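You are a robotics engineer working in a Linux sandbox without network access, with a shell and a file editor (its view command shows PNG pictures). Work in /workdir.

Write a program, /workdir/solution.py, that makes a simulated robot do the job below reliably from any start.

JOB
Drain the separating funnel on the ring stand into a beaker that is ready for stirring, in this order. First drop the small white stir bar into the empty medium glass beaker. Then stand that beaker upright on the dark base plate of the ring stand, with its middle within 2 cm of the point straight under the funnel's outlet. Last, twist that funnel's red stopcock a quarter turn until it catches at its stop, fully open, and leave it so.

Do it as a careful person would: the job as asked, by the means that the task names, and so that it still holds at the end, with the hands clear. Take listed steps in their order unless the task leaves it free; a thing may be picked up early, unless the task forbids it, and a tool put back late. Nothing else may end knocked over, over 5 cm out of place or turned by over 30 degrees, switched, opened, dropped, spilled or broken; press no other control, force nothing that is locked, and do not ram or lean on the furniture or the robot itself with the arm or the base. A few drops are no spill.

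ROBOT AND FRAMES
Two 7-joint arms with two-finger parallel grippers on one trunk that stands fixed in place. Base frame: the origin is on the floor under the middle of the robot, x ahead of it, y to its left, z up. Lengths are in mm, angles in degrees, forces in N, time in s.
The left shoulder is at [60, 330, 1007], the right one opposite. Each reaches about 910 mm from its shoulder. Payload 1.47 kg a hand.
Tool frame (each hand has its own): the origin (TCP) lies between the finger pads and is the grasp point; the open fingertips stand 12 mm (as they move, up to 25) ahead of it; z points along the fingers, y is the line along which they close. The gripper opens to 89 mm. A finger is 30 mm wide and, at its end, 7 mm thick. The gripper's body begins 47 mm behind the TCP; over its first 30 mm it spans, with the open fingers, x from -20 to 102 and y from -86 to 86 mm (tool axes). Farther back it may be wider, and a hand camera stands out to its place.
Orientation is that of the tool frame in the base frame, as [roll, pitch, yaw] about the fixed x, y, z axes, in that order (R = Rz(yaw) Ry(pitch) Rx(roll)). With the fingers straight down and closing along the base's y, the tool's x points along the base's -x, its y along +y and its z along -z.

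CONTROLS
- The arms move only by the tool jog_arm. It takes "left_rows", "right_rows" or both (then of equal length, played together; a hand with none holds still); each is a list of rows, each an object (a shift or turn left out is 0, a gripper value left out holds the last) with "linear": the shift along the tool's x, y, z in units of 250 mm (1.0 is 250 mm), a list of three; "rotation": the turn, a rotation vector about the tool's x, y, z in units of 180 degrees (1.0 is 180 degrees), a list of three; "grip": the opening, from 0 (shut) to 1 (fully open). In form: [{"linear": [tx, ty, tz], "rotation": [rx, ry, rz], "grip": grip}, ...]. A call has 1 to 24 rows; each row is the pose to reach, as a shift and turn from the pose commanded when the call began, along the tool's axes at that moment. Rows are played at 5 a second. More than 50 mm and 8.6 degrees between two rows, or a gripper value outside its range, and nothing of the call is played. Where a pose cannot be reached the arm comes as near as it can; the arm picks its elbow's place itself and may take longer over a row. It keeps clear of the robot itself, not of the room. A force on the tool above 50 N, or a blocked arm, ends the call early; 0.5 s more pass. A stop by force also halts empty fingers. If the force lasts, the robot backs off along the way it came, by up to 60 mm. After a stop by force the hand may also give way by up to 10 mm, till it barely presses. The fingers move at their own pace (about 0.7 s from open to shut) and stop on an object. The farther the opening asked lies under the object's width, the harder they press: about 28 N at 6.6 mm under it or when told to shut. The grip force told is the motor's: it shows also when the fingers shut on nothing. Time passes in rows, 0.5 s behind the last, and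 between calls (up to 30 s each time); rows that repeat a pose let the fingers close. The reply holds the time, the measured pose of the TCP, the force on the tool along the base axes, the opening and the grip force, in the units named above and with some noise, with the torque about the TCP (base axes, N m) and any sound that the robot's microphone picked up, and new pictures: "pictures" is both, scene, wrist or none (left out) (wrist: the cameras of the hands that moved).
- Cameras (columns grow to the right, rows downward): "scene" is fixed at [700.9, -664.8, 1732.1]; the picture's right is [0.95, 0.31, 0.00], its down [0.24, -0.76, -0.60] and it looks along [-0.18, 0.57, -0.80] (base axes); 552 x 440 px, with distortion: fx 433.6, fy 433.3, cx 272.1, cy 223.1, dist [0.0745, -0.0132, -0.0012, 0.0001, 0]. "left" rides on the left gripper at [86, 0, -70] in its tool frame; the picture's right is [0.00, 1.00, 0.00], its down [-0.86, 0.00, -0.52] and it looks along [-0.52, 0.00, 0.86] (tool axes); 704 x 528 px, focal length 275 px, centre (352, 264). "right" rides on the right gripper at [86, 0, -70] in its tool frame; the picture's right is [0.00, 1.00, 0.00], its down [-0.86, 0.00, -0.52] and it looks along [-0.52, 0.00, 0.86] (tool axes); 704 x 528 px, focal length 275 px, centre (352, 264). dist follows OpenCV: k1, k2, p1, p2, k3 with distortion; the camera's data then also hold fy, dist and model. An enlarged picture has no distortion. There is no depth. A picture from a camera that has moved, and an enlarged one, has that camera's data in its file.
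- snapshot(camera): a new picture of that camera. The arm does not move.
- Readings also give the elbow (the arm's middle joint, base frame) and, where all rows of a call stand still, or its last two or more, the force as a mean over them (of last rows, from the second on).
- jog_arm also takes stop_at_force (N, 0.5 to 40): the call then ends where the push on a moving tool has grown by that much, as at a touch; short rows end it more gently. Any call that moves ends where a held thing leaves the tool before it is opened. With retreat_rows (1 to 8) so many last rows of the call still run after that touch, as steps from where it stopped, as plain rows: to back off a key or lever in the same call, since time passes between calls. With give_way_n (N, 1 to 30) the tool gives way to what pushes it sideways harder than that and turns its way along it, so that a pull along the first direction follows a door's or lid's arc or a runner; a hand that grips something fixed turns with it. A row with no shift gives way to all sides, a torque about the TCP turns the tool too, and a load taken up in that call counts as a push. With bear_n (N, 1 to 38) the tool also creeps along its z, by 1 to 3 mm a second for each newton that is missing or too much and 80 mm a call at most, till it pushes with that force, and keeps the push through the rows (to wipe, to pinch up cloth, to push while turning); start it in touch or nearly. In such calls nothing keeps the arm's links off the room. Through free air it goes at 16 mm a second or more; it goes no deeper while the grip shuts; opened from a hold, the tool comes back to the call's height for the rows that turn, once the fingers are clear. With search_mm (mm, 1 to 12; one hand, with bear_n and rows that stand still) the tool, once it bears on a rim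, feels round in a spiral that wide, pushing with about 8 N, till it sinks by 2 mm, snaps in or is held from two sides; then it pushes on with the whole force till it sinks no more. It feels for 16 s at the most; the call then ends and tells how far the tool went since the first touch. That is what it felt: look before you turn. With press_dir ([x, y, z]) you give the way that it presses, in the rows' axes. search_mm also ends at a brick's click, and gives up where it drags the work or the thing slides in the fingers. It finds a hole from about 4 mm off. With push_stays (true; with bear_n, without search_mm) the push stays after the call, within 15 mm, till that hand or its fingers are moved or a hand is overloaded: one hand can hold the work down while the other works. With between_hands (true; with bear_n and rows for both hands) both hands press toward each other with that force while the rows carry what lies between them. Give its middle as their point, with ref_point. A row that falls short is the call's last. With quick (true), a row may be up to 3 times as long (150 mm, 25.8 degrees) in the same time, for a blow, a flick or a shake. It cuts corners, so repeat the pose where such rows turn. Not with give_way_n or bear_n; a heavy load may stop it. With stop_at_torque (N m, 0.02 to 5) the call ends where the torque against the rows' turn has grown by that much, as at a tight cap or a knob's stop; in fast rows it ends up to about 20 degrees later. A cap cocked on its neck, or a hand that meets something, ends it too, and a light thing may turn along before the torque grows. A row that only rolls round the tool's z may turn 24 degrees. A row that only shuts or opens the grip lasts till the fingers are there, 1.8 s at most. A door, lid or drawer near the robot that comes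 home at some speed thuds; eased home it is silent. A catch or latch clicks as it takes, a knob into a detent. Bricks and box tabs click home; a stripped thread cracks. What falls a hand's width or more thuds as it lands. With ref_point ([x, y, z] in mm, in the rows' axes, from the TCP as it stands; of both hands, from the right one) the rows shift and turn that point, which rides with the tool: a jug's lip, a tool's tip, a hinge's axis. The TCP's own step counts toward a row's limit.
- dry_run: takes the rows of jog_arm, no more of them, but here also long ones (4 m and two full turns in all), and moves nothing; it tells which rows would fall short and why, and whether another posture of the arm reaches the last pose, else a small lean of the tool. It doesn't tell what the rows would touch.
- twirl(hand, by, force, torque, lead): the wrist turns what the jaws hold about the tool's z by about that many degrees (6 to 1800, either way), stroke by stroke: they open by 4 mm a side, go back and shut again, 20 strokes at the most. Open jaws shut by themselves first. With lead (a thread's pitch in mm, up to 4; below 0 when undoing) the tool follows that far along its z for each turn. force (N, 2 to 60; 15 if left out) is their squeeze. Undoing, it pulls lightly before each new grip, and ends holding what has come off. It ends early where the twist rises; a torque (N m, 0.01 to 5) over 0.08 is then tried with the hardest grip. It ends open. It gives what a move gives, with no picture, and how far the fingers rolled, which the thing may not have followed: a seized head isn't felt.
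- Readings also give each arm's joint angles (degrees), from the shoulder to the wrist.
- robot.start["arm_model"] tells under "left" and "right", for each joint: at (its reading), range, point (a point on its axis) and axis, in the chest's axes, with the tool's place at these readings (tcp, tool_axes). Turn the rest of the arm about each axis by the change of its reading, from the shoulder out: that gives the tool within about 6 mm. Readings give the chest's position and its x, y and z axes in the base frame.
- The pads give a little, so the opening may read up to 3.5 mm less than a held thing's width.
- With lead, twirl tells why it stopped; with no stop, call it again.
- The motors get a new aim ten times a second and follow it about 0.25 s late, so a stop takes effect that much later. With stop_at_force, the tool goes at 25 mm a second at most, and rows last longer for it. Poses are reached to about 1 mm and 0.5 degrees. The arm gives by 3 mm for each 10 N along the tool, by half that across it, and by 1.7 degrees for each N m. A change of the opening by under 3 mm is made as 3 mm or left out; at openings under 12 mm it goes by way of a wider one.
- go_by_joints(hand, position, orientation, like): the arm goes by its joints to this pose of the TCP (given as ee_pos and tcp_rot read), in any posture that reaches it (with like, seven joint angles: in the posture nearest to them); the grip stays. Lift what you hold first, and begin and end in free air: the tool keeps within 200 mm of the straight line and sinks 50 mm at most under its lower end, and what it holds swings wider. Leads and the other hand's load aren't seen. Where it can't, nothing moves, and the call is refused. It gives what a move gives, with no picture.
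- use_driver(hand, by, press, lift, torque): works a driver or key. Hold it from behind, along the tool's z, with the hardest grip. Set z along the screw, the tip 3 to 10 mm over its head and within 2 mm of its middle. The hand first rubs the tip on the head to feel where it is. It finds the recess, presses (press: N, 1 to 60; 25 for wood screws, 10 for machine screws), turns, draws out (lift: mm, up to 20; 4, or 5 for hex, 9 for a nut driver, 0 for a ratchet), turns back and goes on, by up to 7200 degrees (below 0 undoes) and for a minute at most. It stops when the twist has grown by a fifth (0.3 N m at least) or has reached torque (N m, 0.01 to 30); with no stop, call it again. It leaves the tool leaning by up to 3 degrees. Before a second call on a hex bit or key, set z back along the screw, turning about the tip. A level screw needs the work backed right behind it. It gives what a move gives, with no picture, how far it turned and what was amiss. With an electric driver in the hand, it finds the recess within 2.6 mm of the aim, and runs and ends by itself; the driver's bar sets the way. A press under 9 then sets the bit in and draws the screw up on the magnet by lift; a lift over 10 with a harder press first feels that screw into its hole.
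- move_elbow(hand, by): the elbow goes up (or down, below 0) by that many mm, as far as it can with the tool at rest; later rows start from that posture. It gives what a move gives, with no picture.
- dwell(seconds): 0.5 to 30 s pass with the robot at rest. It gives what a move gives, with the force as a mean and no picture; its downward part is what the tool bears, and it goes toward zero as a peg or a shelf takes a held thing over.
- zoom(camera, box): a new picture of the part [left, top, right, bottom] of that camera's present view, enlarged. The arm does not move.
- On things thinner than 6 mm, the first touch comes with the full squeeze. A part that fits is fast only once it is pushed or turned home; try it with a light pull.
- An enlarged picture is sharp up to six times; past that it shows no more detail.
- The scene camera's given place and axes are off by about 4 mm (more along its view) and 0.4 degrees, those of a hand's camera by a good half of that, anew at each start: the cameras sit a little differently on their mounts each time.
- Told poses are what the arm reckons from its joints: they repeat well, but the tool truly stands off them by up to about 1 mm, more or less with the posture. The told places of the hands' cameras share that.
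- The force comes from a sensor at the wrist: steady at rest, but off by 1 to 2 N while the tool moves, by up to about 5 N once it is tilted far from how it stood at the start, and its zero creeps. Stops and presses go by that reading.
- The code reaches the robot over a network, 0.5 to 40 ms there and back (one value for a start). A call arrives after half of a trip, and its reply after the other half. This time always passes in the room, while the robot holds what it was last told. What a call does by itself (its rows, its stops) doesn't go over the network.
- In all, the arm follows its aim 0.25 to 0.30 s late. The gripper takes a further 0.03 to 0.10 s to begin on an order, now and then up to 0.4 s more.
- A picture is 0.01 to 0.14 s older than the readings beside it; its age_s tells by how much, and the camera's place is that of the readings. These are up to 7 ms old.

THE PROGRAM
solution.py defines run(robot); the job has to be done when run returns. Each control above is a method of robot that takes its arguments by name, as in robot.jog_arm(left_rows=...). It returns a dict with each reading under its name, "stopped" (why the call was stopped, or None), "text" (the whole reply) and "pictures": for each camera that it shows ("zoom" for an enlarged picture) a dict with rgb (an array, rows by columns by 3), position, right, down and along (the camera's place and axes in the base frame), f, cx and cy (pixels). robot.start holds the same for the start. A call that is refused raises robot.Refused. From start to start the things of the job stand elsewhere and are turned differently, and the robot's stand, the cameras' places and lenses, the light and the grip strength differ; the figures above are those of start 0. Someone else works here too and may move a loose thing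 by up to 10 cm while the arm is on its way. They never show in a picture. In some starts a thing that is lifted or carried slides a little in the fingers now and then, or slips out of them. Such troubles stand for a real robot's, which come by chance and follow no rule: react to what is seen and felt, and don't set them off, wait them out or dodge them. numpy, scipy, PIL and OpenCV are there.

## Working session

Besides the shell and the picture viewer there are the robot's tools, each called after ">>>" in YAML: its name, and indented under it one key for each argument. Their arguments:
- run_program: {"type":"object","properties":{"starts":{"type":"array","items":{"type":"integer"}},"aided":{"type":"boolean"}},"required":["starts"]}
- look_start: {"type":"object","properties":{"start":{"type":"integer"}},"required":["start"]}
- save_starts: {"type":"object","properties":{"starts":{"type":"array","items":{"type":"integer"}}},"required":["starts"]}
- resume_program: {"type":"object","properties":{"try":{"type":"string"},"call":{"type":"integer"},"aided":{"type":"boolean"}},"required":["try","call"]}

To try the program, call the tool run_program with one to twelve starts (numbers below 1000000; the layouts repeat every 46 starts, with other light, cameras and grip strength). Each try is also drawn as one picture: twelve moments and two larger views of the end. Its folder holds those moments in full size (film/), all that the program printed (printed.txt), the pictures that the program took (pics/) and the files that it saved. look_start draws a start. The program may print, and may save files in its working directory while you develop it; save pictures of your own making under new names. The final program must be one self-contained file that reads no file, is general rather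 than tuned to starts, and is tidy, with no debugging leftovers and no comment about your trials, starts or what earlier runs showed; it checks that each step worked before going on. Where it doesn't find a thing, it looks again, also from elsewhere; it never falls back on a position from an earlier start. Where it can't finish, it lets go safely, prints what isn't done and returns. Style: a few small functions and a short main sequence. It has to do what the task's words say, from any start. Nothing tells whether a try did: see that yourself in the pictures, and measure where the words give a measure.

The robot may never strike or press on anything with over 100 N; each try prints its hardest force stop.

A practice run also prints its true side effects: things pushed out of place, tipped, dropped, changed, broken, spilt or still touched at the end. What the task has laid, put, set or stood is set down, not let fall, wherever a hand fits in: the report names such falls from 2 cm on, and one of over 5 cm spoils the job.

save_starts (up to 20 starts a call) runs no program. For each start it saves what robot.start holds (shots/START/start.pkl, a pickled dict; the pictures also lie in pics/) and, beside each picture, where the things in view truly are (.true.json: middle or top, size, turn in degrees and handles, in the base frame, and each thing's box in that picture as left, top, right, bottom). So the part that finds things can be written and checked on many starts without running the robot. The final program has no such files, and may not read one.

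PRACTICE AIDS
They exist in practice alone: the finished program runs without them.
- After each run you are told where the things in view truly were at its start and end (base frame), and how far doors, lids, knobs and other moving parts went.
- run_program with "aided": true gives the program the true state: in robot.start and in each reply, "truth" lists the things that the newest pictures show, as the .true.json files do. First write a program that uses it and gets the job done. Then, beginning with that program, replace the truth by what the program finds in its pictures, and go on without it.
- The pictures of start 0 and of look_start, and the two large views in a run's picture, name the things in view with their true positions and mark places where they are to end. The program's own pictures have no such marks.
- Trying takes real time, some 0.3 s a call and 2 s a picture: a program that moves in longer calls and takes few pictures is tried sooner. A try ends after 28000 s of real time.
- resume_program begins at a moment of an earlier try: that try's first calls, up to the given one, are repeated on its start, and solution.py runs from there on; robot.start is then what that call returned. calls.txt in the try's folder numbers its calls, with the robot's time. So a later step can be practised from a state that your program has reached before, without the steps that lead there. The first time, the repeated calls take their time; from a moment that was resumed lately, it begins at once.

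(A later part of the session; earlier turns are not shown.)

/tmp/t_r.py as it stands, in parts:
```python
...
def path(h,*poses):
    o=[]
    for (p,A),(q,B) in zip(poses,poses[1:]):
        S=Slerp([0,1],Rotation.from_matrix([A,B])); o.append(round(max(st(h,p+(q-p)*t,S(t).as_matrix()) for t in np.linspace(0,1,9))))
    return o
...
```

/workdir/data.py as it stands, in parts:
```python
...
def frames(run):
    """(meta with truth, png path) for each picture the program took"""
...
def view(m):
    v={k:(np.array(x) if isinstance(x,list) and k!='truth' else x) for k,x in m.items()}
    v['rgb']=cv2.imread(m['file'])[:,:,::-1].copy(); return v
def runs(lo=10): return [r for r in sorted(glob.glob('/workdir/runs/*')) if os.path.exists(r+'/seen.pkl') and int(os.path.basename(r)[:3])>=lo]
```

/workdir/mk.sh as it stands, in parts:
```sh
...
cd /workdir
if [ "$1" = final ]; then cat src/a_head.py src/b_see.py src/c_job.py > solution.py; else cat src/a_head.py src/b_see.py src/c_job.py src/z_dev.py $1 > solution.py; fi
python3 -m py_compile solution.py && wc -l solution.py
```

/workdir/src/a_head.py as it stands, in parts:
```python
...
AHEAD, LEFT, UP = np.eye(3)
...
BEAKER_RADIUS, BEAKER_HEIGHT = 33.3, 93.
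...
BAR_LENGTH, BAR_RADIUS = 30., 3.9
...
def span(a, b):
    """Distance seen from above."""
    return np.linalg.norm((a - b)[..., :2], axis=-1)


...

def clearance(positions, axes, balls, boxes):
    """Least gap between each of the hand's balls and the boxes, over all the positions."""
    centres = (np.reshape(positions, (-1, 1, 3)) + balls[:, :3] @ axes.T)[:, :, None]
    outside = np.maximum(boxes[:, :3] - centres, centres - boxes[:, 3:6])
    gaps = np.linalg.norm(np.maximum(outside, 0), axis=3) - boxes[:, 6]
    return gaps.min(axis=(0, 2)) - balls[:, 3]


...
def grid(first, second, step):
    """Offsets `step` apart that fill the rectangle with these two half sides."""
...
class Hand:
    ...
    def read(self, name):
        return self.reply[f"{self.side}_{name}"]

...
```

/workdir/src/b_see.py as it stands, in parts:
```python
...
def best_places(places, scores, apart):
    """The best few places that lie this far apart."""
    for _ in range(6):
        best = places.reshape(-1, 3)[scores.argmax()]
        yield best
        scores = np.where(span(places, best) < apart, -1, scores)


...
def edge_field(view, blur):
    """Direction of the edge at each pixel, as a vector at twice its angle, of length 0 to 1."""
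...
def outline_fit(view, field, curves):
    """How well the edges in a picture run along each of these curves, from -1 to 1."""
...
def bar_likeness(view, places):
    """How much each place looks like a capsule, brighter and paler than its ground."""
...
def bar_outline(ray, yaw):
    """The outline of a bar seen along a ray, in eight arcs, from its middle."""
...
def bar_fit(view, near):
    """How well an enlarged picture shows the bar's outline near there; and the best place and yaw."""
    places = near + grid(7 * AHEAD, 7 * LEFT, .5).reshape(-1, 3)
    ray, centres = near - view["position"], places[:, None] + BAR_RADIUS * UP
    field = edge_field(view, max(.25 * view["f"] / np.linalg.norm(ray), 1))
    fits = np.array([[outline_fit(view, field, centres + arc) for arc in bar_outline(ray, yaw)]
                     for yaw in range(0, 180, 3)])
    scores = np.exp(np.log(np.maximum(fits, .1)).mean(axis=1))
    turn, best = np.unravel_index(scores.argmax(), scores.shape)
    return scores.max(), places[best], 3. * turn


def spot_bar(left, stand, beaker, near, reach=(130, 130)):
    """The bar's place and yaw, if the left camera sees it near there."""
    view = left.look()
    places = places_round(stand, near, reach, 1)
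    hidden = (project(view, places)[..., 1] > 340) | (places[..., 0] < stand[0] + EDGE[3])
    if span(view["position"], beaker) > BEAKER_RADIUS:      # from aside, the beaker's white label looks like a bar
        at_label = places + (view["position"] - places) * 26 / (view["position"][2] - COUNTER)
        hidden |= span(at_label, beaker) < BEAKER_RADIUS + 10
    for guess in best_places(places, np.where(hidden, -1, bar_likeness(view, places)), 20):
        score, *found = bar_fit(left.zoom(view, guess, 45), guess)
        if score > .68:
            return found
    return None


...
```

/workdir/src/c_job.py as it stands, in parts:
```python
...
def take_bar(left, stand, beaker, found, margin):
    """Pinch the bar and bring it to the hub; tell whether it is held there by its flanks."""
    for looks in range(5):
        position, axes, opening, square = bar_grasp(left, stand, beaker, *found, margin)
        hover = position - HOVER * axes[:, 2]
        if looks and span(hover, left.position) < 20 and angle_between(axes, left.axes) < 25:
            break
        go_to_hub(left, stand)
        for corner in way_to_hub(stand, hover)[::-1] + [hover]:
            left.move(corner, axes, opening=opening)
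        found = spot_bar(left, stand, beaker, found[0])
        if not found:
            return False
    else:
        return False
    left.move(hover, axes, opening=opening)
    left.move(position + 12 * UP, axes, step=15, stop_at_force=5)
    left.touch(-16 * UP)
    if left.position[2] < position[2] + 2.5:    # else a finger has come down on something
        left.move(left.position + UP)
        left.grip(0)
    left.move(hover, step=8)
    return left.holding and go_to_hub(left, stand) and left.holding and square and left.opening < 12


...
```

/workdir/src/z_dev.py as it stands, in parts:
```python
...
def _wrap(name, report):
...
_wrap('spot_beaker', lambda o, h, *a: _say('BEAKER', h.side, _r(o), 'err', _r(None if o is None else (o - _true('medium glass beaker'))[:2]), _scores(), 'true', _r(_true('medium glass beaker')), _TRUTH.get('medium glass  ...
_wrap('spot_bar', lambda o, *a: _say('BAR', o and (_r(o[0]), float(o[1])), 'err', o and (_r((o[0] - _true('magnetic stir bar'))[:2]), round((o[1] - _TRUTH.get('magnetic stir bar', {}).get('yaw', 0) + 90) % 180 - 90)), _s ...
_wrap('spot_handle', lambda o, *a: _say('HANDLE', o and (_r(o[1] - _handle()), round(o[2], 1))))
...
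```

```bash
cd /workdir && cat > /tmp/t_bar.py <<'EOF'
import sys,time,pickle; sys.path.insert(0,'/workdir')
from data import *
exec(open('/workdir/src/a_head.py').read()+open('/workdir/src/b_see.py').read())
def fit(view, near, reach, step, yaws):
    places = near + grid(reach * AHEAD, reach * LEFT, step).reshape(-1, 3)
    ray, centres = near - view["position"], places[:, None] + BAR_RADIUS * UP
    field = edge_field(view, max(.25 * view["f"] / np.linalg.norm(ray), 1))
    fits = np.array([[outline_fit(view, field, centres + arc) for arc in bar_outline(ray, yaw)] for yaw in yaws])
    scores = np.exp(np.log(np.maximum(fits, .1)).mean(axis=1))
    turn, best = np.unravel_index(scores.argmax(), scores.shape)
    return scores.max(), places[best], yaws[turn]
out=[]
for r in runs(12):
    if int(os.path.basename(r)[:3]) not in (12,13,14,15,26): continue
    fr=frames(r)
    for i,m in enumerate(fr):
        if 'zoom' not in m['file'] or 'magnetic stir bar' not in m['T']: continue
        # previous non-zoom must be left
        j=i
        while 'zoom' in fr[j]['file']: j-=1
        if 'left' not in fr[j]['file'] or m['tag'] not in ('spot_bar',): continue
        v=view(m); b=m['T']['magnetic stir bar']; c=np.array(b['centre'],float)
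        h,w=v['rgb'].shape[:2]
        ray=v['along']+(w/2-v['cx'])/v['f']*v['right']+(h/2-v['cy'])/v['f']*v['down']
        z=c[2]-BAR_RADIUS
        g=v['position']+ray*(z-v['position'][2])/ray[2]
        t=time.time()
        a=fit(v,g,7,.5,np.arange(0,180,3)); t1=time.time()-t
        bb=fit(v,g,16,.5,np.arange(0,180,3)); t2=time.time()-t-t1
        print(os.path.basename(r),os.path.basename(m['file']),'d%.0f'%np.linalg.norm(v['position']-c),'guess off %.0f'%span(g,c),'| %.2f e%.1f y%d'%(a[0],span(a[1],c),(a[2]-b['yaw']+90)%180-90),'| %.2f e%.1f y%d'%(bb[0],span(bb[1],c),(bb[2]-b['yaw']+90)%180-90),'t %.1f %.1f'%(t1,t2),flush=True)
EOF
timeout 550 python3 /tmp/t_bar.py > /tmp/t_bar.out; wc -l /tmp/t_bar.out; awk '{print}' /tmp/t_bar.out | python3 -c "
import sys,re
n=0
for l in sys.stdin:
    m=re.search(r'off (\d+) \| (\S+) e(\S+) y(\S+) \| (\S+) e(\S+) y(\S+)',l)
    off,s1,e1,y1,s2,e2,y2=map(float,m.groups()); n+=1
    if abs(e1-e2)>.6 or s1<.8 or e1>5: print(l.rstrip())
print(n)"
```

```text
295 /tmp/t_bar.out
012_start26 036_zoom.png d425 guess off 379 | 0.57 e379.3 y-54 | 0.57 e379.3 y-54 t 0.2 0.7
012_start26 038_zoom.png d425 guess off 254 | 0.35 e256.0 y42 | 0.35 e256.0 y42 t 0.2 0.7
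012_start26 039_zoom.png d425 guess off 35 | 0.13 e41.0 y-87 | 0.16 e18.9 y-24 t 0.2 0.6
012_start26 040_zoom.png d425 guess off 298 | 0.39 e296.1 y-42 | 0.39 e296.1 y-42 t 0.2 0.7
012_start26 041_zoom.png d425 guess off 259 | 0.56 e259.7 y-42 | 0.56 e259.7 y-42 t 0.2 0.6
012_start26 042_zoom.png d425 guess off 337 | 0.34 e336.8 y-48 | 0.37 e342.9 y-48 t 0.2 0.6
012_start26 049_zoom.png d462 guess off 401 | 0.51 e398.5 y39 | 0.52 e392.3 y30 t 0.2 0.7
012_start26 050_zoom.png d462 guess off 363 | 0.39 e362.6 y51 | 0.39 e362.6 y51 t 0.2 0.6
012_start26 051_zoom.png d462 guess off 430 | 0.35 e429.4 y-45 | 0.44 e439.5 y48 t 0.2 0.7
012_start26 052_zoom.png d462 guess off 327 | 0.35 e328.2 y72 | 0.44 e329.6 y-57 t 0.2 0.7
012_start26 053_zoom.png d462 guess off 369 | 0.35 e364.7 y-33 | 0.47 e353.1 y-45 t 0.2 0.7
012_start26 054_zoom.png d462 guess off 475 | 0.46 e470.6 y42 | 0.46 e470.6 y42 t 0.2 0.7
012_start26 119_zoom.png d160 guess off 5 | 0.88 e5.1 y0 | 0.88 e5.1 y0 t 0.2 0.7
012_start37 037_zoom.png d367 guess off 5 | 0.79 e4.2 y0 | 0.79 e4.2 y0 t 0.2 0.7
012_start44 118_zoom.png d251 guess off 9 | 0.38 e7.6 y-67 | 0.42 e14.9 y23 t 0.2 0.7
012_start44 119_zoom.png d251 guess off 64 | 0.43 e62.8 y-37 | 0.45 e62.2 y-40 t 0.2 0.7
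012_start44 120_zoom.png d251 guess off 49 | 0.34 e50.8 y68 | 0.37 e32.8 y-64 t 0.2 0.7
012_start44 121_zoom.png d251 guess off 73 | 0.33 e69.5 y-19 | 0.38 e66.6 y-1 t 0.2 0.7
012_start44 122_zoom.png d251 guess off 16 | 0.47 e19.7 y14 | 0.48 e22.4 y32 t 0.2 0.7
012_start44 124_zoom.png d251 guess off 47 | 0.31 e55.0 y-37 | 0.47 e62.1 y-40 t 0.2 0.7
012_start44 140_zoom.png d418 guess off 16 | 0.50 e17.1 y26 | 0.52 e9.5 y47 t 0.2 0.7
012_start44 141_zoom.png d418 guess off 509 | 0.53 e510.6 y-61 | 0.53 e510.6 y-61 t 0.2 0.7
012_start44 142_zoom.png d418 guess off 430 | 0.39 e428.5 y-64 | 0.39 e428.5 y-64 t 0.2 0.7
012_start44 143_zoom.png d418 guess off 320 | 0.60 e320.0 y-55 | 0.60 e320.0 y-55 t 0.2 0.7
012_start44 144_zoom.png d418 guess off 327 | 0.50 e326.2 y-58 | 0.50 e326.2 y-58 t 0.2 0.7
012_start44 145_zoom.png d418 guess off 333 | 0.47 e325.1 y-61 | 0.56 e324.2 y-61 t 0.2 0.7
012_start44 152_zoom.png d250 guess off 65 | 0.41 e63.1 y-34 | 0.43 e62.8 y-40 t 0.2 0.7
012_start44 153_zoom.png d250 guess off 9 | 0.35 e11.8 y-55 | 0.45 e17.6 y-64 t 0.2 0.7
012_start44 154_zoom.png d250 guess off 62 | 0.28 e67.7 y71 | 0.33 e50.5 y83 t 0.2 0.7
012_start44 155_zoom.png d250 guess off 84 | 0.37 e88.5 y26 | 0.37 e88.5 y26 t 0.2 0.7
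012_start44 156_zoom.png d250 guess off 121 | 0.44 e116.2 y29 | 0.44 e116.2 y29 t 0.2 0.7
012_start44 157_zoom.png d250 guess off 34 | 0.39 e27.6 y-43 | 0.40 e20.2 y-61 t 0.2 0.7
012_start44 164_zoom.png d318 guess off 229 | 0.33 e226.8 y71 | 0.41 e242.8 y74 t 0.2 0.7
012_start44 165_zoom.png d318 guess off 229 | 0.33 e227.6 y-34 | 0.46 e242.8 y77 t 0.2 0.7
012_start44 166_zoom.png d318 guess off 304 | 0.58 e302.4 y-61 | 0.58 e302.4 y-61 t 0.2 0.7
012_start44 167_zoom.png d318 guess off 70 | 0.37 e67.0 y32 | 0.38 e60.8 y20 t 0.2 0.7
012_start44 168_zoom.png d318 guess off 392 | 0.37 e389.6 y-55 | 0.37 e389.6 y-55 t 0.2 0.7
012_start44 169_zoom.png d318 guess off 334 | 0.41 e333.1 y-61 | 0.42 e339.8 y-61 t 0.2 0.7
012_start44 176_zoom.png d430 guess off 272 | 0.52 e274.1 y26 | 0.52 e274.1 y26 t 0.2 0.8
012_start44 177_zoom.png d430 guess off 224 | 0.61 e223.1 y-61 | 0.61 e223.1 y-61 t 0.2 0.8
012_start44 178_zoom.png d430 guess off 20 | 0.43 e17.9 y29 | 0.46 e16.4 y32 t 0.2 0.8
012_start44 179_zoom.png d430 guess off 241 | 0.44 e239.5 y77 | 0.49 e244.9 y80 t 0.2 0.7
012_start44 180_zoom.png d430 guess off 292 | 0.49 e294.0 y29 | 0.49 e294.0 y29 t 0.2 0.8
012_start44 181_zoom.png d430 guess off 333 | 0.34 e334.5 y-79 | 0.34 e334.5 y-79 t 0.2 0.8
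012_start44 188_zoom.png d583 guess off 678 | 0.51 e677.2 y29 | 0.51 e677.2 y29 t 0.2 0.8
012_start44 189_zoom.png d583 guess off 660 | 0.44 e661.3 y35 | 0.44 e661.3 y35 t 0.2 0.8
012_start44 190_zoom.png d583 guess off 715 | 0.54 e713.0 y29 | 0.54 e713.0 y29 t 0.2 0.8
012_start44 191_zoom.png d583 guess off 650 | 0.43 e651.1 y35 | 0.43 e651.1 y35 t 0.2 0.8
012_start44 192_zoom.png d583 guess off 668 | 0.34 e667.8 y17 | 0.34 e667.8 y17 t 0.2 0.8
012_start44 193_zoom.png d583 guess off 544 | 0.38 e544.5 y-58 | 0.38 e544.5 y-58 t 0.2 0.8
012_start44 200_zoom.png d340 guess off 336 | 0.51 e338.8 y-67 | 0.58 e341.1 y-79 t 0.2 0.8
012_start44 201_zoom.png d340 guess off 293 | 0.45 e285.3 y-70 | 0.49 e283.6 y-67 t 0.2 0.8
012_start44 202_zoom.png d340 guess off 333 | 0.59 e333.7 y-76 | 0.61 e346.2 y-70 t 0.2 0.8
012_start44 203_zoom.png d340 guess off 350 | 0.37 e349.3 y-82 | 0.48 e346.5 y-58 t 0.2 0.8
012_start44 204_zoom.png d340 guess off 280 | 0.27 e281.9 y-61 | 0.28 e271.9 y35 t 0.2 0.8
012_start44 205_zoom.png d340 guess off 234 | 0.27 e236.2 y-61 | 0.28 e251.3 y29 t 0.2 0.8
012_start44 212_zoom.png d341 guess off 310 | 0.55 e309.8 y-61 | 0.55 e309.8 y-61 t 0.2 0.8
012_start44 213_zoom.png d341 guess off 91 | 0.42 e89.6 y26 | 0.50 e105.2 y29 t 0.2 0.8
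012_start44 214_zoom.png d341 guess off 338 | 0.52 e335.8 y-61 | 0.52 e335.8 y-61 t 0.2 0.8
012_start44 215_zoom.png d341 guess off 358 | 0.52 e353.1 y-58 | 0.59 e350.2 y-58 t 0.2 0.8
012_start44 216_zoom.png d341 guess off 331 | 0.41 e331.5 y-61 | 0.51 e335.2 y-64 t 0.2 0.7
012_start44 217_zoom.png d341 guess off 347 | 0.58 e346.9 y-61 | 0.58 e349.6 y-61 t 0.2 0.8
013_start28 154_zoom.png d251 guess off 5 | 0.37 e11.5 y19 | 0.43 e14.4 y37 t 0.2 0.8
013_start28 155_zoom.png d251 guess off 21 | 0.35 e25.7 y58 | 0.46 e18.9 y37 t 0.2 0.8
013_start28 156_zoom.png d251 guess off 49 | 0.33 e44.6 y-2 | 0.35 e45.7 y-11 t 0.2 0.7
013_start28 157_zoom.png d251 guess off 60 | 0.31 e59.1 y70 | 0.32 e60.5 y-77 t 0.2 0.8
013_start28 158_zoom.png d251 guess off 43 | 0.30 e49.1 y10 | 0.41 e52.6 y28 t 0.2 0.8
013_start28 159_zoom.png d251 guess off 44 | 0.48 e45.4 y-11 | 0.48 e45.4 y-11 t 0.2 0.7
013_start31 170_zoom.png d261 guess off 2 | 0.79 e0.8 y0 | 0.79 e0.8 y0 t 0.2 0.7
013_start34 046_zoom.png d162 guess off 5 | 0.73 e2.5 y-2 | 0.73 e2.5 y-2 t 0.2 0.7
013_start34 118_zoom.png d250 guess off 13 | 0.32 e16.7 y-89 | 0.38 e26.9 y-86 t 0.2 0.7
013_start34 119_zoom.png d250 guess off 44 | 0.34 e43.8 y1 | 0.34 e43.8 y1 t 0.2 0.8
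013_start34 120_zoom.png d250 guess off 52 | 0.36 e58.8 y-80 | 0.39 e58.3 y-86 t 0.2 0.8
013_start34 121_zoom.png d250 guess off 27 | 0.37 e34.4 y-23 | 0.37 e34.4 y-23 t 0.2 0.8
013_start34 122_zoom.png d250 guess off 22 | 0.30 e23.3 y-62 | 0.38 e18.0 y-80 t 0.2 0.8
013_start34 123_zoom.png d250 guess off 60 | 0.33 e59.4 y-53 | 0.38 e59.6 y-59 t 0.2 0.8
013_start34 138_zoom.png d507 guess off 634 | 0.39 e634.3 y55 | 0.39 e634.3 y55 t 0.2 0.7
013_start34 139_zoom.png d507 guess off 315 | 0.23 e321.6 y67 | 0.29 e331.5 y67 t 0.2 0.7
013_start34 140_zoom.png d507 guess off 446 | 0.42 e444.9 y67 | 0.52 e437.0 y67 t 0.2 0.7
013_start34 141_zoom.png d507 guess off 302 | 0.16 e299.1 y67 | 0.19 e294.6 y64 t 0.2 0.7
013_start34 142_zoom.png d507 guess off 442 | 0.40 e442.2 y79 | 0.40 e442.2 y79 t 0.2 0.7
013_start34 143_zoom.png d507 guess off 218 | 0.28 e217.7 y67 | 0.31 e201.6 y-32 t 0.2 0.7
013_start34 150_zoom.png d251 guess off 25 | 0.41 e26.4 y-86 | 0.41 e26.4 y-86 t 0.2 0.8
013_start34 151_zoom.png d251 guess off 27 | 0.32 e33.8 y-26 | 0.35 e25.1 y-44 t 0.2 0.7
013_start34 152_zoom.png d251 guess off 44 | 0.34 e40.4 y13 | 0.34 e40.4 y13 t 0.2 0.8
013_start34 153_zoom.png d251 guess off 54 | 0.39 e56.6 y-14 | 0.42 e57.5 y-20 t 0.2 0.7
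013_start34 154_zoom.png d251 guess off 18 | 0.28 e16.6 y85 | 0.41 e26.4 y-86 t 0.2 0.8
013_start34 155_zoom.png d251 guess off 48 | 0.33 e50.0 y-14 | 0.39 e56.9 y-20 t 0.2 0.8
013_start34 162_zoom.png d366 guess off 144 | 0.40 e150.8 y73 | 0.40 e150.8 y73 t 0.2 0.7
013_start34 163_zoom.png d366 guess off 134 | 0.37 e134.3 y13 | 0.37 e134.3 y13 t 0.2 0.8
013_start34 164_zoom.png d366 guess off 325 | 0.28 e329.4 y85 | 0.35 e337.5 y73 t 0.2 0.7
013_start34 165_zoom.png d366 guess off 478 | 0.48 e475.5 y73 | 0.48 e475.5 y73 t 0.2 0.7
013_start34 166_zoom.png d366 guess off 430 | 0.52 e429.6 y67 | 0.52 e429.6 y67 t 0.2 0.8
013_start34 167_zoom.png d366 guess off 453 | 0.44 e451.9 y70 | 0.48 e447.9 y70 t 0.2 0.7
013_start34 174_zoom.png d523 guess off 330 | 0.44 e329.2 y-23 | 0.45 e324.6 y-23 t 0.2 0.8
013_start34 175_zoom.png d523 guess off 356 | 0.37 e354.9 y-23 | 0.56 e370.3 y-20 t 0.2 0.8
013_start34 176_zoom.png d523 guess off 680 | 0.43 e681.7 y70 | 0.47 e672.3 y67 t 0.2 0.8
013_start34 177_zoom.png d523 guess off 345 | 0.50 e342.7 y67 | 0.50 e342.7 y67 t 0.2 0.8
013_start34 178_zoom.png d523 guess off 690 | 0.33 e683.4 y64 | 0.38 e680.2 y67 t 0.2 0.8
013_start34 179_zoom.png d523 guess off 344 | 0.41 e347.8 y-23 | 0.41 e347.8 y-23 t 0.2 0.7
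013_start34 186_zoom.png d689 guess off 645 | 0.42 e646.0 y67 | 0.42 e646.0 y67 t 0.2 0.7
013_start34 187_zoom.png d689 guess off 794 | 0.30 e792.9 y-38 | 0.30 e792.9 y-38 t 0.2 0.8
013_start34 188_zoom.png d689 guess off 772 | 0.44 e773.7 y-17 | 0.44 e773.7 y-17 t 0.2 0.7
013_start34 189_zoom.png d689 guess off 798 | 0.42 e797.4 y-20 | 0.43 e813.2 y-20 t 0.2 0.7
013_start34 190_zoom.png d689 guess off 817 | 0.52 e813.9 y-23 | 0.52 e813.9 y-23 t 0.2 0.7
013_start34 191_zoom.png d689 guess off 774 | 0.39 e775.3 y-17 | 0.39 e775.3 y-17 t 0.2 0.7
013_start34 198_zoom.png d323 guess off 205 | 0.37 e203.0 y-59 | 0.37 e203.0 y-59 t 0.2 0.7
013_start34 199_zoom.png d323 guess off 238 | 0.46 e244.1 y58 | 0.57 e246.1 y49 t 0.2 0.7
013_start34 200_zoom.png d323 guess off 217 | 0.32 e217.0 y43 | 0.35 e203.0 y28 t 0.2 0.7
013_start34 201_zoom.png d323 guess off 188 | 0.34 e181.7 y64 | 0.37 e182.4 y61 t 0.2 0.7
013_start34 202_zoom.png d323 guess off 237 | 0.53 e239.9 y49 | 0.56 e244.7 y49 t 0.2 0.7
013_start34 203_zoom.png d323 guess off 255 | 0.32 e250.9 y43 | 0.37 e247.9 y43 t 0.2 0.7
013_start34 210_zoom.png d413 guess off 435 | 0.62 e433.8 y67 | 0.62 e433.8 y67 t 0.2 0.7
013_start34 211_zoom.png d413 guess off 440 | 0.44 e439.3 y64 | 0.52 e441.4 y64 t 0.2 0.7
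013_start34 212_zoom.png d413 guess off 452 | 0.51 e449.1 y70 | 0.53 e448.2 y67 t 0.2 0.7
013_start34 213_zoom.png d413 guess off 442 | 0.52 e441.5 y64 | 0.52 e445.3 y67 t 0.2 0.7
013_start34 214_zoom.png d413 guess off 547 | 0.25 e554.5 y73 | 0.28 e564.4 y76 t 0.2 0.8
013_start34 215_zoom.png d413 guess off 465 | 0.25 e458.1 y-83 | 0.50 e454.9 y73 t 0.2 0.7
013_start45 044_zoom.png d413 guess off 13 | 0.34 e6.4 y-2 | 0.91 e1.1 y-2 t 0.2 0.7
014_start34 047_zoom.png d162 guess off 5 | 0.75 e2.0 y-2 | 0.75 e2.0 y-2 t 0.2 0.7
014_start34 069_zoom.png d162 guess off 5 | 0.79 e2.0 y-2 | 0.79 e2.0 y-2 t 0.2 0.7
014_start63 048_zoom.png d415 guess off 5 | 0.92 e5.1 y2 | 0.92 e5.1 y2 t 0.2 0.7
014_start73 038_zoom.png d397 guess off 6 | 0.89 e5.9 y-3 | 0.89 e5.9 y-3 t 0.2 0.7
015_start12 075_zoom.png d161 guess off 4 | 0.72 e2.9 y-1 | 0.72 e2.9 y-1 t 0.2 0.8
026_start124 076_zoom.png d161 guess off 3 | 0.75 e2.3 y0 | 0.75 e2.3 y0 t 0.2 0.8
026_start127 038_zoom.png d382 guess off 8 | 0.86 e6.1 y1 | 0.86 e6.1 y1 t 0.2 0.7
026_start128 037_zoom.png d383 guess off 2 | 0.79 e3.3 y1 | 0.79 e3.3 y1 t 0.2 0.8
026_start129 036_zoom.png d373 guess off 6 | 0.79 e5.8 y0 | 0.79 e5.8 y0 t 0.2 0.7
026_start129 108_zoom.png d334 guess off 6 | 0.87 e5.6 y1 | 0.87 e5.6 y1 t 0.2 0.7
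026_start130 036_zoom.png d357 guess off 364 | 0.55 e363.7 y-19 | 0.55 e363.7 y-19 t 0.2 0.7
026_start130 077_zoom.png d161 guess off 15 | 0.37 e11.9 y11 | 0.86 e2.7 y-1 t 0.2 0.7
026_start130 078_zoom.png d161 guess off 23 | 0.77 e16.1 y-4 | 0.80 e15.6 y-4 t 0.2 0.7
026_start134 076_zoom.png d163 guess off 1 | 0.71 e2.3 y0 | 0.71 e2.3 y0 t 0.2 0.7
026_start135 075_zoom.png d163 guess off 0 | 0.78 e0.9 y-1 | 0.78 e0.9 y-1 t 0.2 0.7
295
```

```bash
cd /workdir && python3 - <<'EOF'
p='src/b_see.py'; s=open(p).read()
s=s.replace('''    places = near + grid(7 * AHEAD, 7 * LEFT, .5).reshape(-1, 3)''','''    places = near + grid(11 * AHEAD, 11 * LEFT, .5).reshape(-1, 3)''')
s=s.replace('''def spot_bar(left, stand, beaker, near, reach=(130, 130)):
    """The bar's place and yaw, if the left camera sees it near there."""''','''def spot_bar(left, stand, beaker, near, reach=(130, 130), expected=()):
    """The bar's place and yaw, if the left camera sees it at an expected place or near there."""''')
s=s.replace('''span(at_label, beaker) < BEAKER_RADIUS + 10
    for guess in best_places(places, np.where(hidden, -1, bar_likeness(view, places)), 20):''','''span(at_label, beaker) < BEAKER_RADIUS + 15
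    for guess in (*expected, *best_places(places, np.where(hidden, -1, bar_likeness(view, places)), 20)):''')
open(p,'w').write(s)
p='src/c_job.py'; s=open(p).read()
s=s.replace('''        found = spot_bar(left, stand, beaker, found[0])''','''        found = spot_bar(left, stand, beaker, found[0], expected=found[:1])''')
open(p,'w').write(s)
p='src/z_dev.py'; s=open(p).read()
s=s.replace("_wrap('spot_bar', lambda o, *a: _say","_wrap('spot_bar', lambda o, *a, **k: _say")
open(p,'w').write(s)
EOF
diff src_v3/b_see.py src/b_see.py | tail -20; ./mk.sh
```

```text
>             scores = beaker_fit(hand.zoom(view, guess + BEAKER_HEIGHT / 2 * UP, 85), closer, LEANS)
>             best = closer.reshape(-1, 3)[scores.argmax()]
>             if scores.max() > np.interp(span(best, near), [8, 20], [.27, .46]):     # less will do where it is expected
>                 return best
207c217
<     places = near + grid(7 * AHEAD, 7 * LEFT, .5).reshape(-1, 3)
---
>     places = near + grid(11 * AHEAD, 11 * LEFT, .5).reshape(-1, 3)
217,218c227,228
< def spot_bar(left, stand, beaker, near, reach=(130, 130)):
<     """The bar's place and yaw, if the left camera sees it near there."""
---
> def spot_bar(left, stand, beaker, near, reach=(130, 130), expected=()):
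>     """The bar's place and yaw, if the left camera sees it at an expected place or near there."""
224,225c234,235
<         hidden |= span(at_label, beaker) < BEAKER_RADIUS + 10
<     for guess in best_places(places, np.where(hidden, -1, bar_likeness(view, places)), 20):
---
>         hidden |= span(at_label, beaker) < BEAKER_RADIUS + 15
>     for guess in (*expected, *best_places(places, np.where(hidden, -1, bar_likeness(view, places)), 20)):
891 solution.py
```

>>> run_program:
  starts: [130,136,137,138,139,140,141,142,143,144,145,146]
  aided: true

```text
start 130: the program ran to its end; ended at 179 s after 137 calls; force stops 0; side effects: none; picture: runs/027_start130/film.png
truly, at the start (base frame, mm): magnetic stir bar middle [629.0, 58.0, 904.0], turned -170.0 degrees; medium glass beaker middle [654.0, -278.0, 947.0], turned -113.0 degrees; ring stand base top [740.0, 20.0, 912.0], turned -90.0 degrees; ring stand stopcock middle [734.0, 20.0, 1084.0], turned to 0.0 degrees (shut 0.0, open 90.0)
truly, at the end (base frame, mm): magnetic stir bar middle [743.0, 23.0, 920.0], turned -64.0 degrees; medium glass beaker middle [740.0, 19.0, 959.0], turned -91.0 degrees; ring stand base top [740.0, 20.0, 912.0], turned -90.0 degrees; ring stand stopcock middle [734.0, 20.0, 1085.0], turned to 90.0 degrees (shut 0.0, open 90.0); separating funnel middle [740.0, 20.0, 1163.0], turned 0.0 degrees; ring stand middle [770.0, 20.0, 1150.0], turned -90.0 degrees; glass cloth middle [752.0, 348.0, 901.0], its own corners [[621.0, 465.0, 903.0], [633.0, 226.0, 901.0], [875.0, 236.0, 902.0], [863.0, 475.0, 901.0]], 100% lying open; dispenser head middle [789.0, -280.0, 1022.0], turned -90.0 degrees; dispenser piston middle [830.0, -280.0, 1166.0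], slid to -0.0 (shut 0.0, open 30.0); dye bottle middle [830.0, -280.0, 992.0], turned -90.0 degrees
truly, parts that move: ring stand stopcock turns from 0 (shut) to 90 (open) degrees: 0 at the start, 0 to 90 on the way, 90 at the end; dispenser piston slides from 0 (shut) to 30 (open) mm: -0 at the start, -0 to -0 on the way, -0 at the end

start 136: the program ran to its end; ended at 225 s after 176 calls; force stops 0; side effects: none; picture: runs/027_start136/film.png
truly, at the start (base frame, mm): magnetic stir bar middle [553.0, 171.0, 904.0], turned -121.0 degrees; medium glass beaker middle [585.0, -288.0, 947.0], turned -27.0 degrees; ring stand base top [690.0, 20.0, 912.0], turned -90.0 degrees; ring stand stopcock middle [684.0, 20.0, 1084.0], turned to 0.0 degrees (shut 0.0, open 90.0); separating funnel middle [690.0, 20.0, 1161.0], turned 0.0 degrees; dispenser piston middle [780.0, -280.0, 1166.0], slid to -0.0 (shut 0.0, open 30.0)
truly, at the end (base frame, mm): magnetic stir bar middle [687.0, 28.0, 920.0], turned 157.0 degrees; medium glass beaker middle [689.0, 19.0, 959.0], turned -13.0 degrees; ring stand base top [690.0, 20.0, 912.0], turned -90.0 degrees; ring stand stopcock middle [684.0, 20.0, 1085.0], turned to 90.0 degrees (shut 0.0, open 90.0); separating funnel middle [690.0, 20.0, 1163.0], turned 0.0 degrees; ring stand middle [720.0, 20.0, 1150.0], turned -90.0 degrees; glass cloth middle [702.0, 348.0, 901.0], its own corners [[571.0, 465.0, 903.0], [583.0, 226.0, 901.0], [825.0, 236.0, 902.0], [813.0, 475.0, 901.0]], 100% lying open; dispenser head middle [740.0, -280.0, 1022.0], turned -90.0 degrees; dispenser piston middle [780.0, -280.0, 1166.0], slid to -0.0 (shut 0.0, open 30.0); dye bottle middle [780.0, -280.0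, 992.0], turned -90.0 degrees
truly, parts that move: ring stand stopcock turns from 0 (shut) to 90 (open) degrees: 0 at the start, 0 to 90 on the way, 90 at the end; dispenser piston slides from 0 (shut) to 30 (open) mm: -0 at the start, -0 to -0 on the way, -0 at the end

start 137: the program ran to its end; ended at 144 s after 115 calls; force stops 0; side effects: none; picture: runs/027_start137/film.png
truly, at the start (base frame, mm): magnetic stir bar middle [815.0, 178.0, 904.0], turned 14.0 degrees; medium glass beaker middle [591.0, -112.0, 947.0], turned 98.0 degrees; ring stand base top [690.0, 20.0, 912.0], turned -90.0 degrees; ring stand stopcock middle [684.0, 20.0, 1084.0], turned to 0.0 degrees (shut 0.0, open 90.0); separating funnel middle [690.0, 20.0, 1161.0], turned 0.0 degrees
truly, at the end (base frame, mm): magnetic stir bar middle [697.0, 7.0, 920.0], turned -80.0 degrees; medium glass beaker middle [688.0, 18.0, 959.0], turned 105.0 degrees; ring stand base top [690.0, 20.0, 912.0], turned -90.0 degrees; ring stand stopcock middle [684.0, 20.0, 1085.0], turned to 90.0 degrees (shut 0.0, open 90.0); separating funnel middle [690.0, 20.0, 1163.0], turned 0.0 degrees; ring stand middle [720.0, 20.0, 1150.0], turned -90.0 degrees; glass cloth middle [702.0, 348.0, 901.0], its own corners [[571.0, 465.0, 903.0], [583.0, 226.0, 901.0], [825.0, 236.0, 902.0], [813.0, 475.0, 901.0]], 100% lying open; dispenser head middle [739.0, -280.0, 1022.0], turned -90.0 degrees; dispenser piston middle [780.0, -280.0, 1166.0], slid to -0.0 (shut 0.0, open 30.0); dye bottle middle [780.0, -280.0, 992.0], turned -90.0 degrees
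truly, parts that move: ring stand stopcock turns from 0 (shut) to 90 (open) degrees: 0 at the start, 0 to 90 on the way, 90 at the end; dispenser piston slides from 0 (shut) to 30 (open) mm: -0 at the start, -0 to -0 on the way, -0 at the end

start 138: the program ran to its end; ended at 236 s after 171 calls; force stops 0; side effects: none; picture: runs/027_start138/film.png
truly, at the start (base frame, mm): magnetic stir bar middle [603.0, 47.0, 904.0], turned -82.0 degrees; medium glass beaker middle [655.0, -408.0, 947.0], turned -79.0 degrees; ring stand base top [740.0, -30.0, 912.0], turned -90.0 degrees; ring stand stopcock middle [734.0, -30.0, 1084.0], turned to 0.0 degrees (shut 0.0, open 90.0); separating funnel middle [740.0, -30.0, 1161.0], turned 0.0 degrees
truly, at the end (base frame, mm): magnetic stir bar middle [738.0, -29.0, 920.0], turned 155.0 degrees; medium glass beaker middle [738.0, -30.0, 959.0], turned -43.0 degrees; ring stand base top [740.0, -30.0, 912.0], turned -90.0 degrees; ring stand stopcock middle [734.0, -30.0, 1085.0], turned to 90.0 degrees (shut 0.0, open 90.0); separating funnel middle [740.0, -30.0, 1163.0], turned 0.0 degrees; ring stand middle [770.0, -30.0, 1150.0], turned -90.0 degrees; glass cloth middle [752.0, 298.0, 901.0], its own corners [[621.0, 415.0, 903.0], [633.0, 176.0, 901.0], [875.0, 186.0, 902.0], [863.0, 425.0, 901.0]], 100% lying open; dispenser head middle [789.0, -330.0, 1022.0], turned -90.0 degrees; dispenser piston middle [830.0, -330.0, 1166.0], slid to -0.0 (shut 0.0, open 30.0); dye bottle middle [830.0, -330.0, 992.0], turned -90.0 degrees
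truly, parts that move: ring stand stopcock turns from 0 (shut) to 90 (open) degrees: 0 at the start, 0 to 90 on the way, 90 at the end; dispenser piston slides from 0 (shut) to 30 (open) mm: -0 at the start, -0 to -0 on the way, -0 at the end

start 139: the program ran to its end; ended at 152 s after 115 calls; force stops 0; side effects: none; picture: runs/027_start139/film.png
truly, at the start (base frame, mm): magnetic stir bar middle [627.0, 209.0, 904.0], turned 135.0 degrees; medium glass beaker middle [666.0, -152.0, 947.0], turned -60.0 degrees; ring stand base top [690.0, 20.0, 912.0], turned -90.0 degrees; ring stand stopcock middle [684.0, 20.0, 1084.0], turned to 0.0 degrees (shut 0.0, open 90.0); separating funnel middle [690.0, 20.0, 1161.0], turned 0.0 degrees
truly, at the end (base frame, mm): magnetic stir bar middle [696.0, 20.0, 920.0], turned -175.0 degrees; medium glass beaker middle [687.0, 19.0, 959.0], turned -48.0 degrees; ring stand base top [690.0, 20.0, 912.0], turned -90.0 degrees; ring stand stopcock middle [684.0, 20.0, 1085.0], turned to 90.0 degrees (shut 0.0, open 90.0); separating funnel middle [690.0, 20.0, 1163.0], turned 0.0 degrees; ring stand middle [720.0, 20.0, 1150.0], turned -90.0 degrees; glass cloth middle [702.0, 348.0, 901.0], its own corners [[571.0, 465.0, 903.0], [583.0, 226.0, 901.0], [825.0, 236.0, 902.0], [813.0, 475.0, 901.0]], 100% lying open; dispenser head middle [739.0, -280.0, 1022.0], turned -90.0 degrees; dispenser piston middle [780.0, -280.0, 1166.0], slid to -0.0 (shut 0.0, open 30.0); dye bottle middle [780.0, -280.0, 992.0], turned -90.0 degrees
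truly, parts that move: ring stand stopcock turns from 0 (shut) to 90 (open) degrees: 0 at the start, 0 to 90 on the way, 90 at the end; dispenser piston slides from 0 (shut) to 30 (open) mm: -0 at the start, -0 to -0 on the way, -0 at the end

start 140: the program ran to its end; ended at 152 s after 115 calls; force stops 0; side effects: none; picture: runs/027_start140/film.png
truly, at the start (base frame, mm): magnetic stir bar middle [584.0, 207.0, 904.0], turned 94.0 degrees; medium glass beaker middle [612.0, -214.0, 947.0], turned 145.0 degrees; ring stand base top [690.0, 20.0, 912.0], turned -90.0 degrees; ring stand stopcock middle [684.0, 20.0, 1084.0], turned to 0.0 degrees (shut 0.0, open 90.0); separating funnel middle [690.0, 20.0, 1161.0], turned 0.0 degrees; dispenser piston middle [780.0, -280.0, 1166.0], slid to -0.0 (shut 0.0, open 30.0)
truly, at the end (base frame, mm): magnetic stir bar middle [696.0, 31.0, 920.0], turned -17.0 degrees; medium glass beaker middle [693.0, 19.0, 959.0], turned 162.0 degrees; ring stand base top [690.0, 20.0, 912.0], turned -90.0 degrees; ring stand stopcock middle [684.0, 20.0, 1085.0], turned to 90.0 degrees (shut 0.0, open 90.0); separating funnel middle [690.0, 20.0, 1163.0], turned 0.0 degrees; ring stand middle [720.0, 20.0, 1150.0], turned -90.0 degrees; glass cloth middle [702.0, 348.0, 901.0], its own corners [[571.0, 465.0, 903.0], [583.0, 226.0, 901.0], [825.0, 236.0, 902.0], [813.0, 475.0, 901.0]], 100% lying open; dispenser head middle [739.0, -280.0, 1022.0], turned -90.0 degrees; dispenser piston middle [780.0, -280.0, 1166.0], slid to -0.0 (shut 0.0, open 30.0); dye bottle middle [780.0, -280.0, 992.0], turned -90.0 degrees
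truly, parts that move: ring stand stopcock turns from 0 (shut) to 90 (open) degrees: 0 at the start, 0 to 90 on the way, 90 at the end; dispenser piston slides from 0 (shut) to 30 (open) mm: -0 at the start, -0 to -0 on the way, -0 at the end

start 141: the program ran to its end; ended at 195 s after 144 calls; force stops 0; side effects: none; picture: runs/027_start141/film.png
truly, at the start (base frame, mm): magnetic stir bar middle [718.0, 118.0, 904.0], turned -152.0 degrees; medium glass beaker middle [678.0, -382.0, 947.0], turned -137.0 degrees; ring stand base top [740.0, 20.0, 912.0], turned -90.0 degrees; ring stand stopcock middle [734.0, 20.0, 1084.0], turned to 0.0 degrees (shut 0.0, open 90.0); separating funnel middle [740.0, 20.0, 1161.0], turned 0.0 degrees
truly, at the end (base frame, mm): magnetic stir bar middle [731.0, 22.0, 920.0], turned 139.0 degrees; medium glass beaker middle [741.0, 21.0, 959.0], turned -105.0 degrees; ring stand base top [740.0, 20.0, 912.0], turned -90.0 degrees; ring stand stopcock middle [734.0, 20.0, 1085.0], turned to 90.0 degrees (shut 0.0, open 90.0); separating funnel middle [740.0, 20.0, 1163.0], turned 0.0 degrees; ring stand middle [770.0, 20.0, 1150.0], turned -90.0 degrees; glass cloth middle [752.0, 348.0, 901.0], its own corners [[621.0, 465.0, 903.0], [633.0, 226.0, 901.0], [875.0, 236.0, 902.0], [863.0, 475.0, 901.0]], 100% lying open; dispenser head middle [790.0, -280.0, 1022.0], turned -90.0 degrees; dispenser piston middle [830.0, -280.0, 1166.0], slid to -0.0 (shut 0.0, open 30.0); dye bottle middle [830.0, -280.0, 992.0], turned -90.0 degrees
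truly, parts that move: ring stand stopcock turns from 0 (shut) to 90 (open) degrees: 0 at the start, 0 to 90 on the way, 90 at the end; dispenser piston slides from 0 (shut) to 30 (open) mm: -0 at the start, -0 to -0 on the way, -0 at the end

start 142: the program ran to its end; ended at 187 s after 144 calls; force stops 0; side effects: none; picture: runs/027_start142/film.png
truly, at the start (base frame, mm): magnetic stir bar middle [809.0, 175.0, 904.0], turned 129.0 degrees; medium glass beaker middle [708.0, -120.0, 947.0], turned 117.0 degrees; ring stand base top [740.0, 70.0, 912.0], turned -90.0 degrees; ring stand stopcock middle [734.0, 70.0, 1084.0], turned to 0.0 degrees (shut 0.0, open 90.0); separating funnel middle [740.0, 70.0, 1161.0], turned 0.0 degrees
truly, at the end (base frame, mm): magnetic stir bar middle [733.0, 67.0, 920.0], turned 129.0 degrees; medium glass beaker middle [741.0, 71.0, 959.0], turned 128.0 degrees; ring stand base top [740.0, 70.0, 912.0], turned -90.0 degrees; ring stand stopcock middle [734.0, 70.0, 1085.0], turned to 90.0 degrees (shut 0.0, open 90.0); separating funnel middle [740.0, 70.0, 1163.0], turned 0.0 degrees; ring stand middle [770.0, 70.0, 1150.0], turned -90.0 degrees; glass cloth middle [752.0, 398.0, 901.0], its own corners [[621.0, 515.0, 903.0], [633.0, 276.0, 901.0], [875.0, 286.0, 902.0], [863.0, 525.0, 901.0]], 100% lying open; dispenser head middle [790.0, -230.0, 1022.0], turned -90.0 degrees; dispenser piston middle [830.0, -230.0, 1166.0], slid to -0.0 (shut 0.0, open 30.0); dye bottle middle [830.0, -230.0, 992.0], turned -90.0 degrees
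truly, parts that move: ring stand stopcock turns from 0 (shut) to 90 (open) degrees: 0 at the start, 0 to 90 on the way, 90 at the end; dispenser piston slides from 0 (shut) to 30 (open) mm: -0 at the start, -0 to -0 on the way, -0 at the end

start 143: the program ran to its end; ended at 179 s after 136 calls; force stops 0; side effects: none; picture: runs/027_start143/film.png
truly, at the start (base frame, mm): magnetic stir bar middle [622.0, 184.0, 904.0], turned -42.0 degrees; medium glass beaker middle [695.0, -131.0, 947.0], turned -167.0 degrees; ring stand base top [740.0, 70.0, 912.0], turned -90.0 degrees; ring stand stopcock middle [734.0, 70.0, 1084.0], turned to 0.0 degrees (shut 0.0, open 90.0); separating funnel middle [740.0, 70.0, 1161.0], turned 0.0 degrees
truly, at the end (base frame, mm): magnetic stir bar middle [746.0, 64.0, 920.0], turned -42.0 degrees; medium glass beaker middle [739.0, 70.0, 959.0], turned -154.0 degrees; ring stand base top [740.0, 70.0, 912.0], turned -90.0 degrees; ring stand stopcock middle [734.0, 70.0, 1085.0], turned to 90.0 degrees (shut 0.0, open 90.0); separating funnel middle [740.0, 70.0, 1163.0], turned 0.0 degrees; ring stand middle [770.0, 70.0, 1150.0], turned -90.0 degrees; glass cloth middle [752.0, 398.0, 901.0], its own corners [[621.0, 515.0, 903.0], [633.0, 276.0, 901.0], [875.0, 286.0, 902.0], [863.0, 525.0, 901.0]], 100% lying open; dispenser head middle [790.0, -230.0, 1022.0], turned -90.0 degrees; dispenser piston middle [830.0, -230.0, 1166.0], slid to -0.0 (shut 0.0, open 30.0); dye bottle middle [830.0, -230.0, 992.0], turned -90.0 degrees
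truly, parts that move: ring stand stopcock turns from 0 (shut) to 90 (open) degrees: 0 at the start, 0 to 90 on the way, 90 at the end; dispenser piston slides from 0 (shut) to 30 (open) mm: -0 at the start, -0 to -0 on the way, -0 at the end

start 144: the program ran to its end; ended at 187 s after 144 calls; force stops 0; side effects: none; picture: runs/027_start144/film.png
truly, at the start (base frame, mm): magnetic stir bar middle [657.0, 79.0, 904.0], turned -27.0 degrees; medium glass beaker middle [771.0, -144.0, 947.0], turned -88.0 degrees; ring stand base top [790.0, 20.0, 912.0], turned -90.0 degrees; ring stand stopcock middle [784.0, 20.0, 1084.0], turned to 0.0 degrees (shut 0.0, open 90.0)
truly, at the end (base frame, mm): magnetic stir bar middle [777.0, 12.0, 920.0], turned 64.0 degrees; medium glass beaker middle [787.0, 19.0, 959.0], turned -78.0 degrees; ring stand base top [790.0, 20.0, 912.0], turned -90.0 degrees; ring stand stopcock middle [784.0, 20.0, 1085.0], turned to 90.0 degrees (shut 0.0, open 90.0); separating funnel middle [790.0, 20.0, 1163.0], turned 0.0 degrees; ring stand middle [820.0, 20.0, 1150.0], turned -90.0 degrees; glass cloth middle [802.0, 348.0, 901.0], its own corners [[671.0, 465.0, 903.0], [683.0, 226.0, 901.0], [925.0, 236.0, 902.0], [913.0, 475.0, 901.0]], 100% lying open; dispenser head middle [839.0, -280.0, 1022.0], turned -90.0 degrees; dispenser piston middle [880.0, -280.0, 1166.0], slid to -0.0 (shut 0.0, open 30.0); dye bottle middle [880.0, -280.0, 992.0], turned -90.0 degrees
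truly, parts that move: ring stand stopcock turns from 0 (shut) to 90 (open) degrees: 0 at the start, 0 to 90 on the way, 90 at the end; dispenser piston slides from 0 (shut) to 30 (open) mm: -0 at the start, -0 to -0 on the way, -0 at the end

start 145: the program ran to its end; ended at 185 s after 137 calls; force stops 0; side effects: none; picture: runs/027_start145/film.png
truly, at the start (base frame, mm): magnetic stir bar middle [616.0, 118.0, 904.0], turned -139.0 degrees; medium glass beaker middle [655.0, -242.0, 947.0], turned 107.0 degrees; ring stand base top [740.0, 20.0, 912.0], turned -90.0 degrees; ring stand stopcock middle [734.0, 20.0, 1084.0], turned to 0.0 degrees (shut 0.0, open 90.0); separating funnel middle [740.0, 20.0, 1161.0], turned 0.0 degrees
truly, at the end (base frame, mm): magnetic stir bar middle [742.0, 15.0, 920.0], turned 150.0 degrees; medium glass beaker middle [741.0, 19.0, 959.0], turned 127.0 degrees; ring stand base top [740.0, 20.0, 912.0], turned -90.0 degrees; ring stand stopcock middle [734.0, 20.0, 1085.0], turned to 90.0 degrees (shut 0.0, open 90.0); separating funnel middle [740.0, 20.0, 1163.0], turned 0.0 degrees; ring stand middle [770.0, 20.0, 1150.0], turned -90.0 degrees; glass cloth middle [752.0, 348.0, 901.0], its own corners [[621.0, 465.0, 903.0], [633.0, 226.0, 901.0], [875.0, 236.0, 902.0], [863.0, 475.0, 901.0]], 100% lying open; dispenser head middle [790.0, -280.0, 1022.0], turned -90.0 degrees; dispenser piston middle [830.0, -280.0, 1166.0], slid to -0.0 (shut 0.0, open 30.0); dye bottle middle [830.0, -280.0, 992.0], turned -90.0 degrees
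truly, parts that move: ring stand stopcock turns from 0 (shut) to 90 (open) degrees: 0 at the start, 0 to 90 on the way, 90 at the end; dispenser piston slides from 0 (shut) to 30 (open) mm: -0 at the start, -0 to -0 on the way, -0 at the end

start 146: the program ran to its end; ended at 200 s after 150 calls; force stops 0; side effects: none; picture: runs/027_start146/film.png
truly, at the start (base frame, mm): magnetic stir bar middle [651.0, 365.0, 904.0], turned -76.0 degrees; medium glass beaker middle [680.0, -184.0, 947.0], turned -126.0 degrees; ring stand base top [790.0, 20.0, 912.0], turned -90.0 degrees; ring stand stopcock middle [784.0, 20.0, 1084.0], turned to 0.0 degrees (shut 0.0, open 90.0); separating funnel middle [790.0, 20.0, 1161.0], turned 0.0 degrees
truly, at the end (base frame, mm): magnetic stir bar middle [782.0, 19.0, 920.0], turned 131.0 degrees; medium glass beaker middle [788.0, 20.0, 959.0], turned -114.0 degrees; ring stand base top [790.0, 20.0, 912.0], turned -90.0 degrees; ring stand stopcock middle [784.0, 20.0, 1085.0], turned to 90.0 degrees (shut 0.0, open 90.0); separating funnel middle [790.0, 20.0, 1163.0], turned 0.0 degrees; ring stand middle [820.0, 20.0, 1150.0], turned -90.0 degrees; glass cloth middle [802.0, 348.0, 901.0], its own corners [[671.0, 465.0, 903.0], [683.0, 226.0, 901.0], [925.0, 236.0, 902.0], [913.0, 475.0, 901.0]], 100% lying open; dispenser head middle [839.0, -280.0, 1022.0], turned -90.0 degrees; dispenser piston middle [880.0, -280.0, 1166.0], slid to -0.0 (shut 0.0, open 30.0); dye bottle middle [880.0, -280.0, 992.0], turned -90.0 degrees
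truly, parts that move: ring stand stopcock turns from 0 (shut) to 90 (open) degrees: 0 at the start, 0 to 90 on the way, 90 at the end; dispenser piston slides from 0 (shut) to 30 (open) mm: -0 at the start, -0 to -0 on the way, -0 at the end
```

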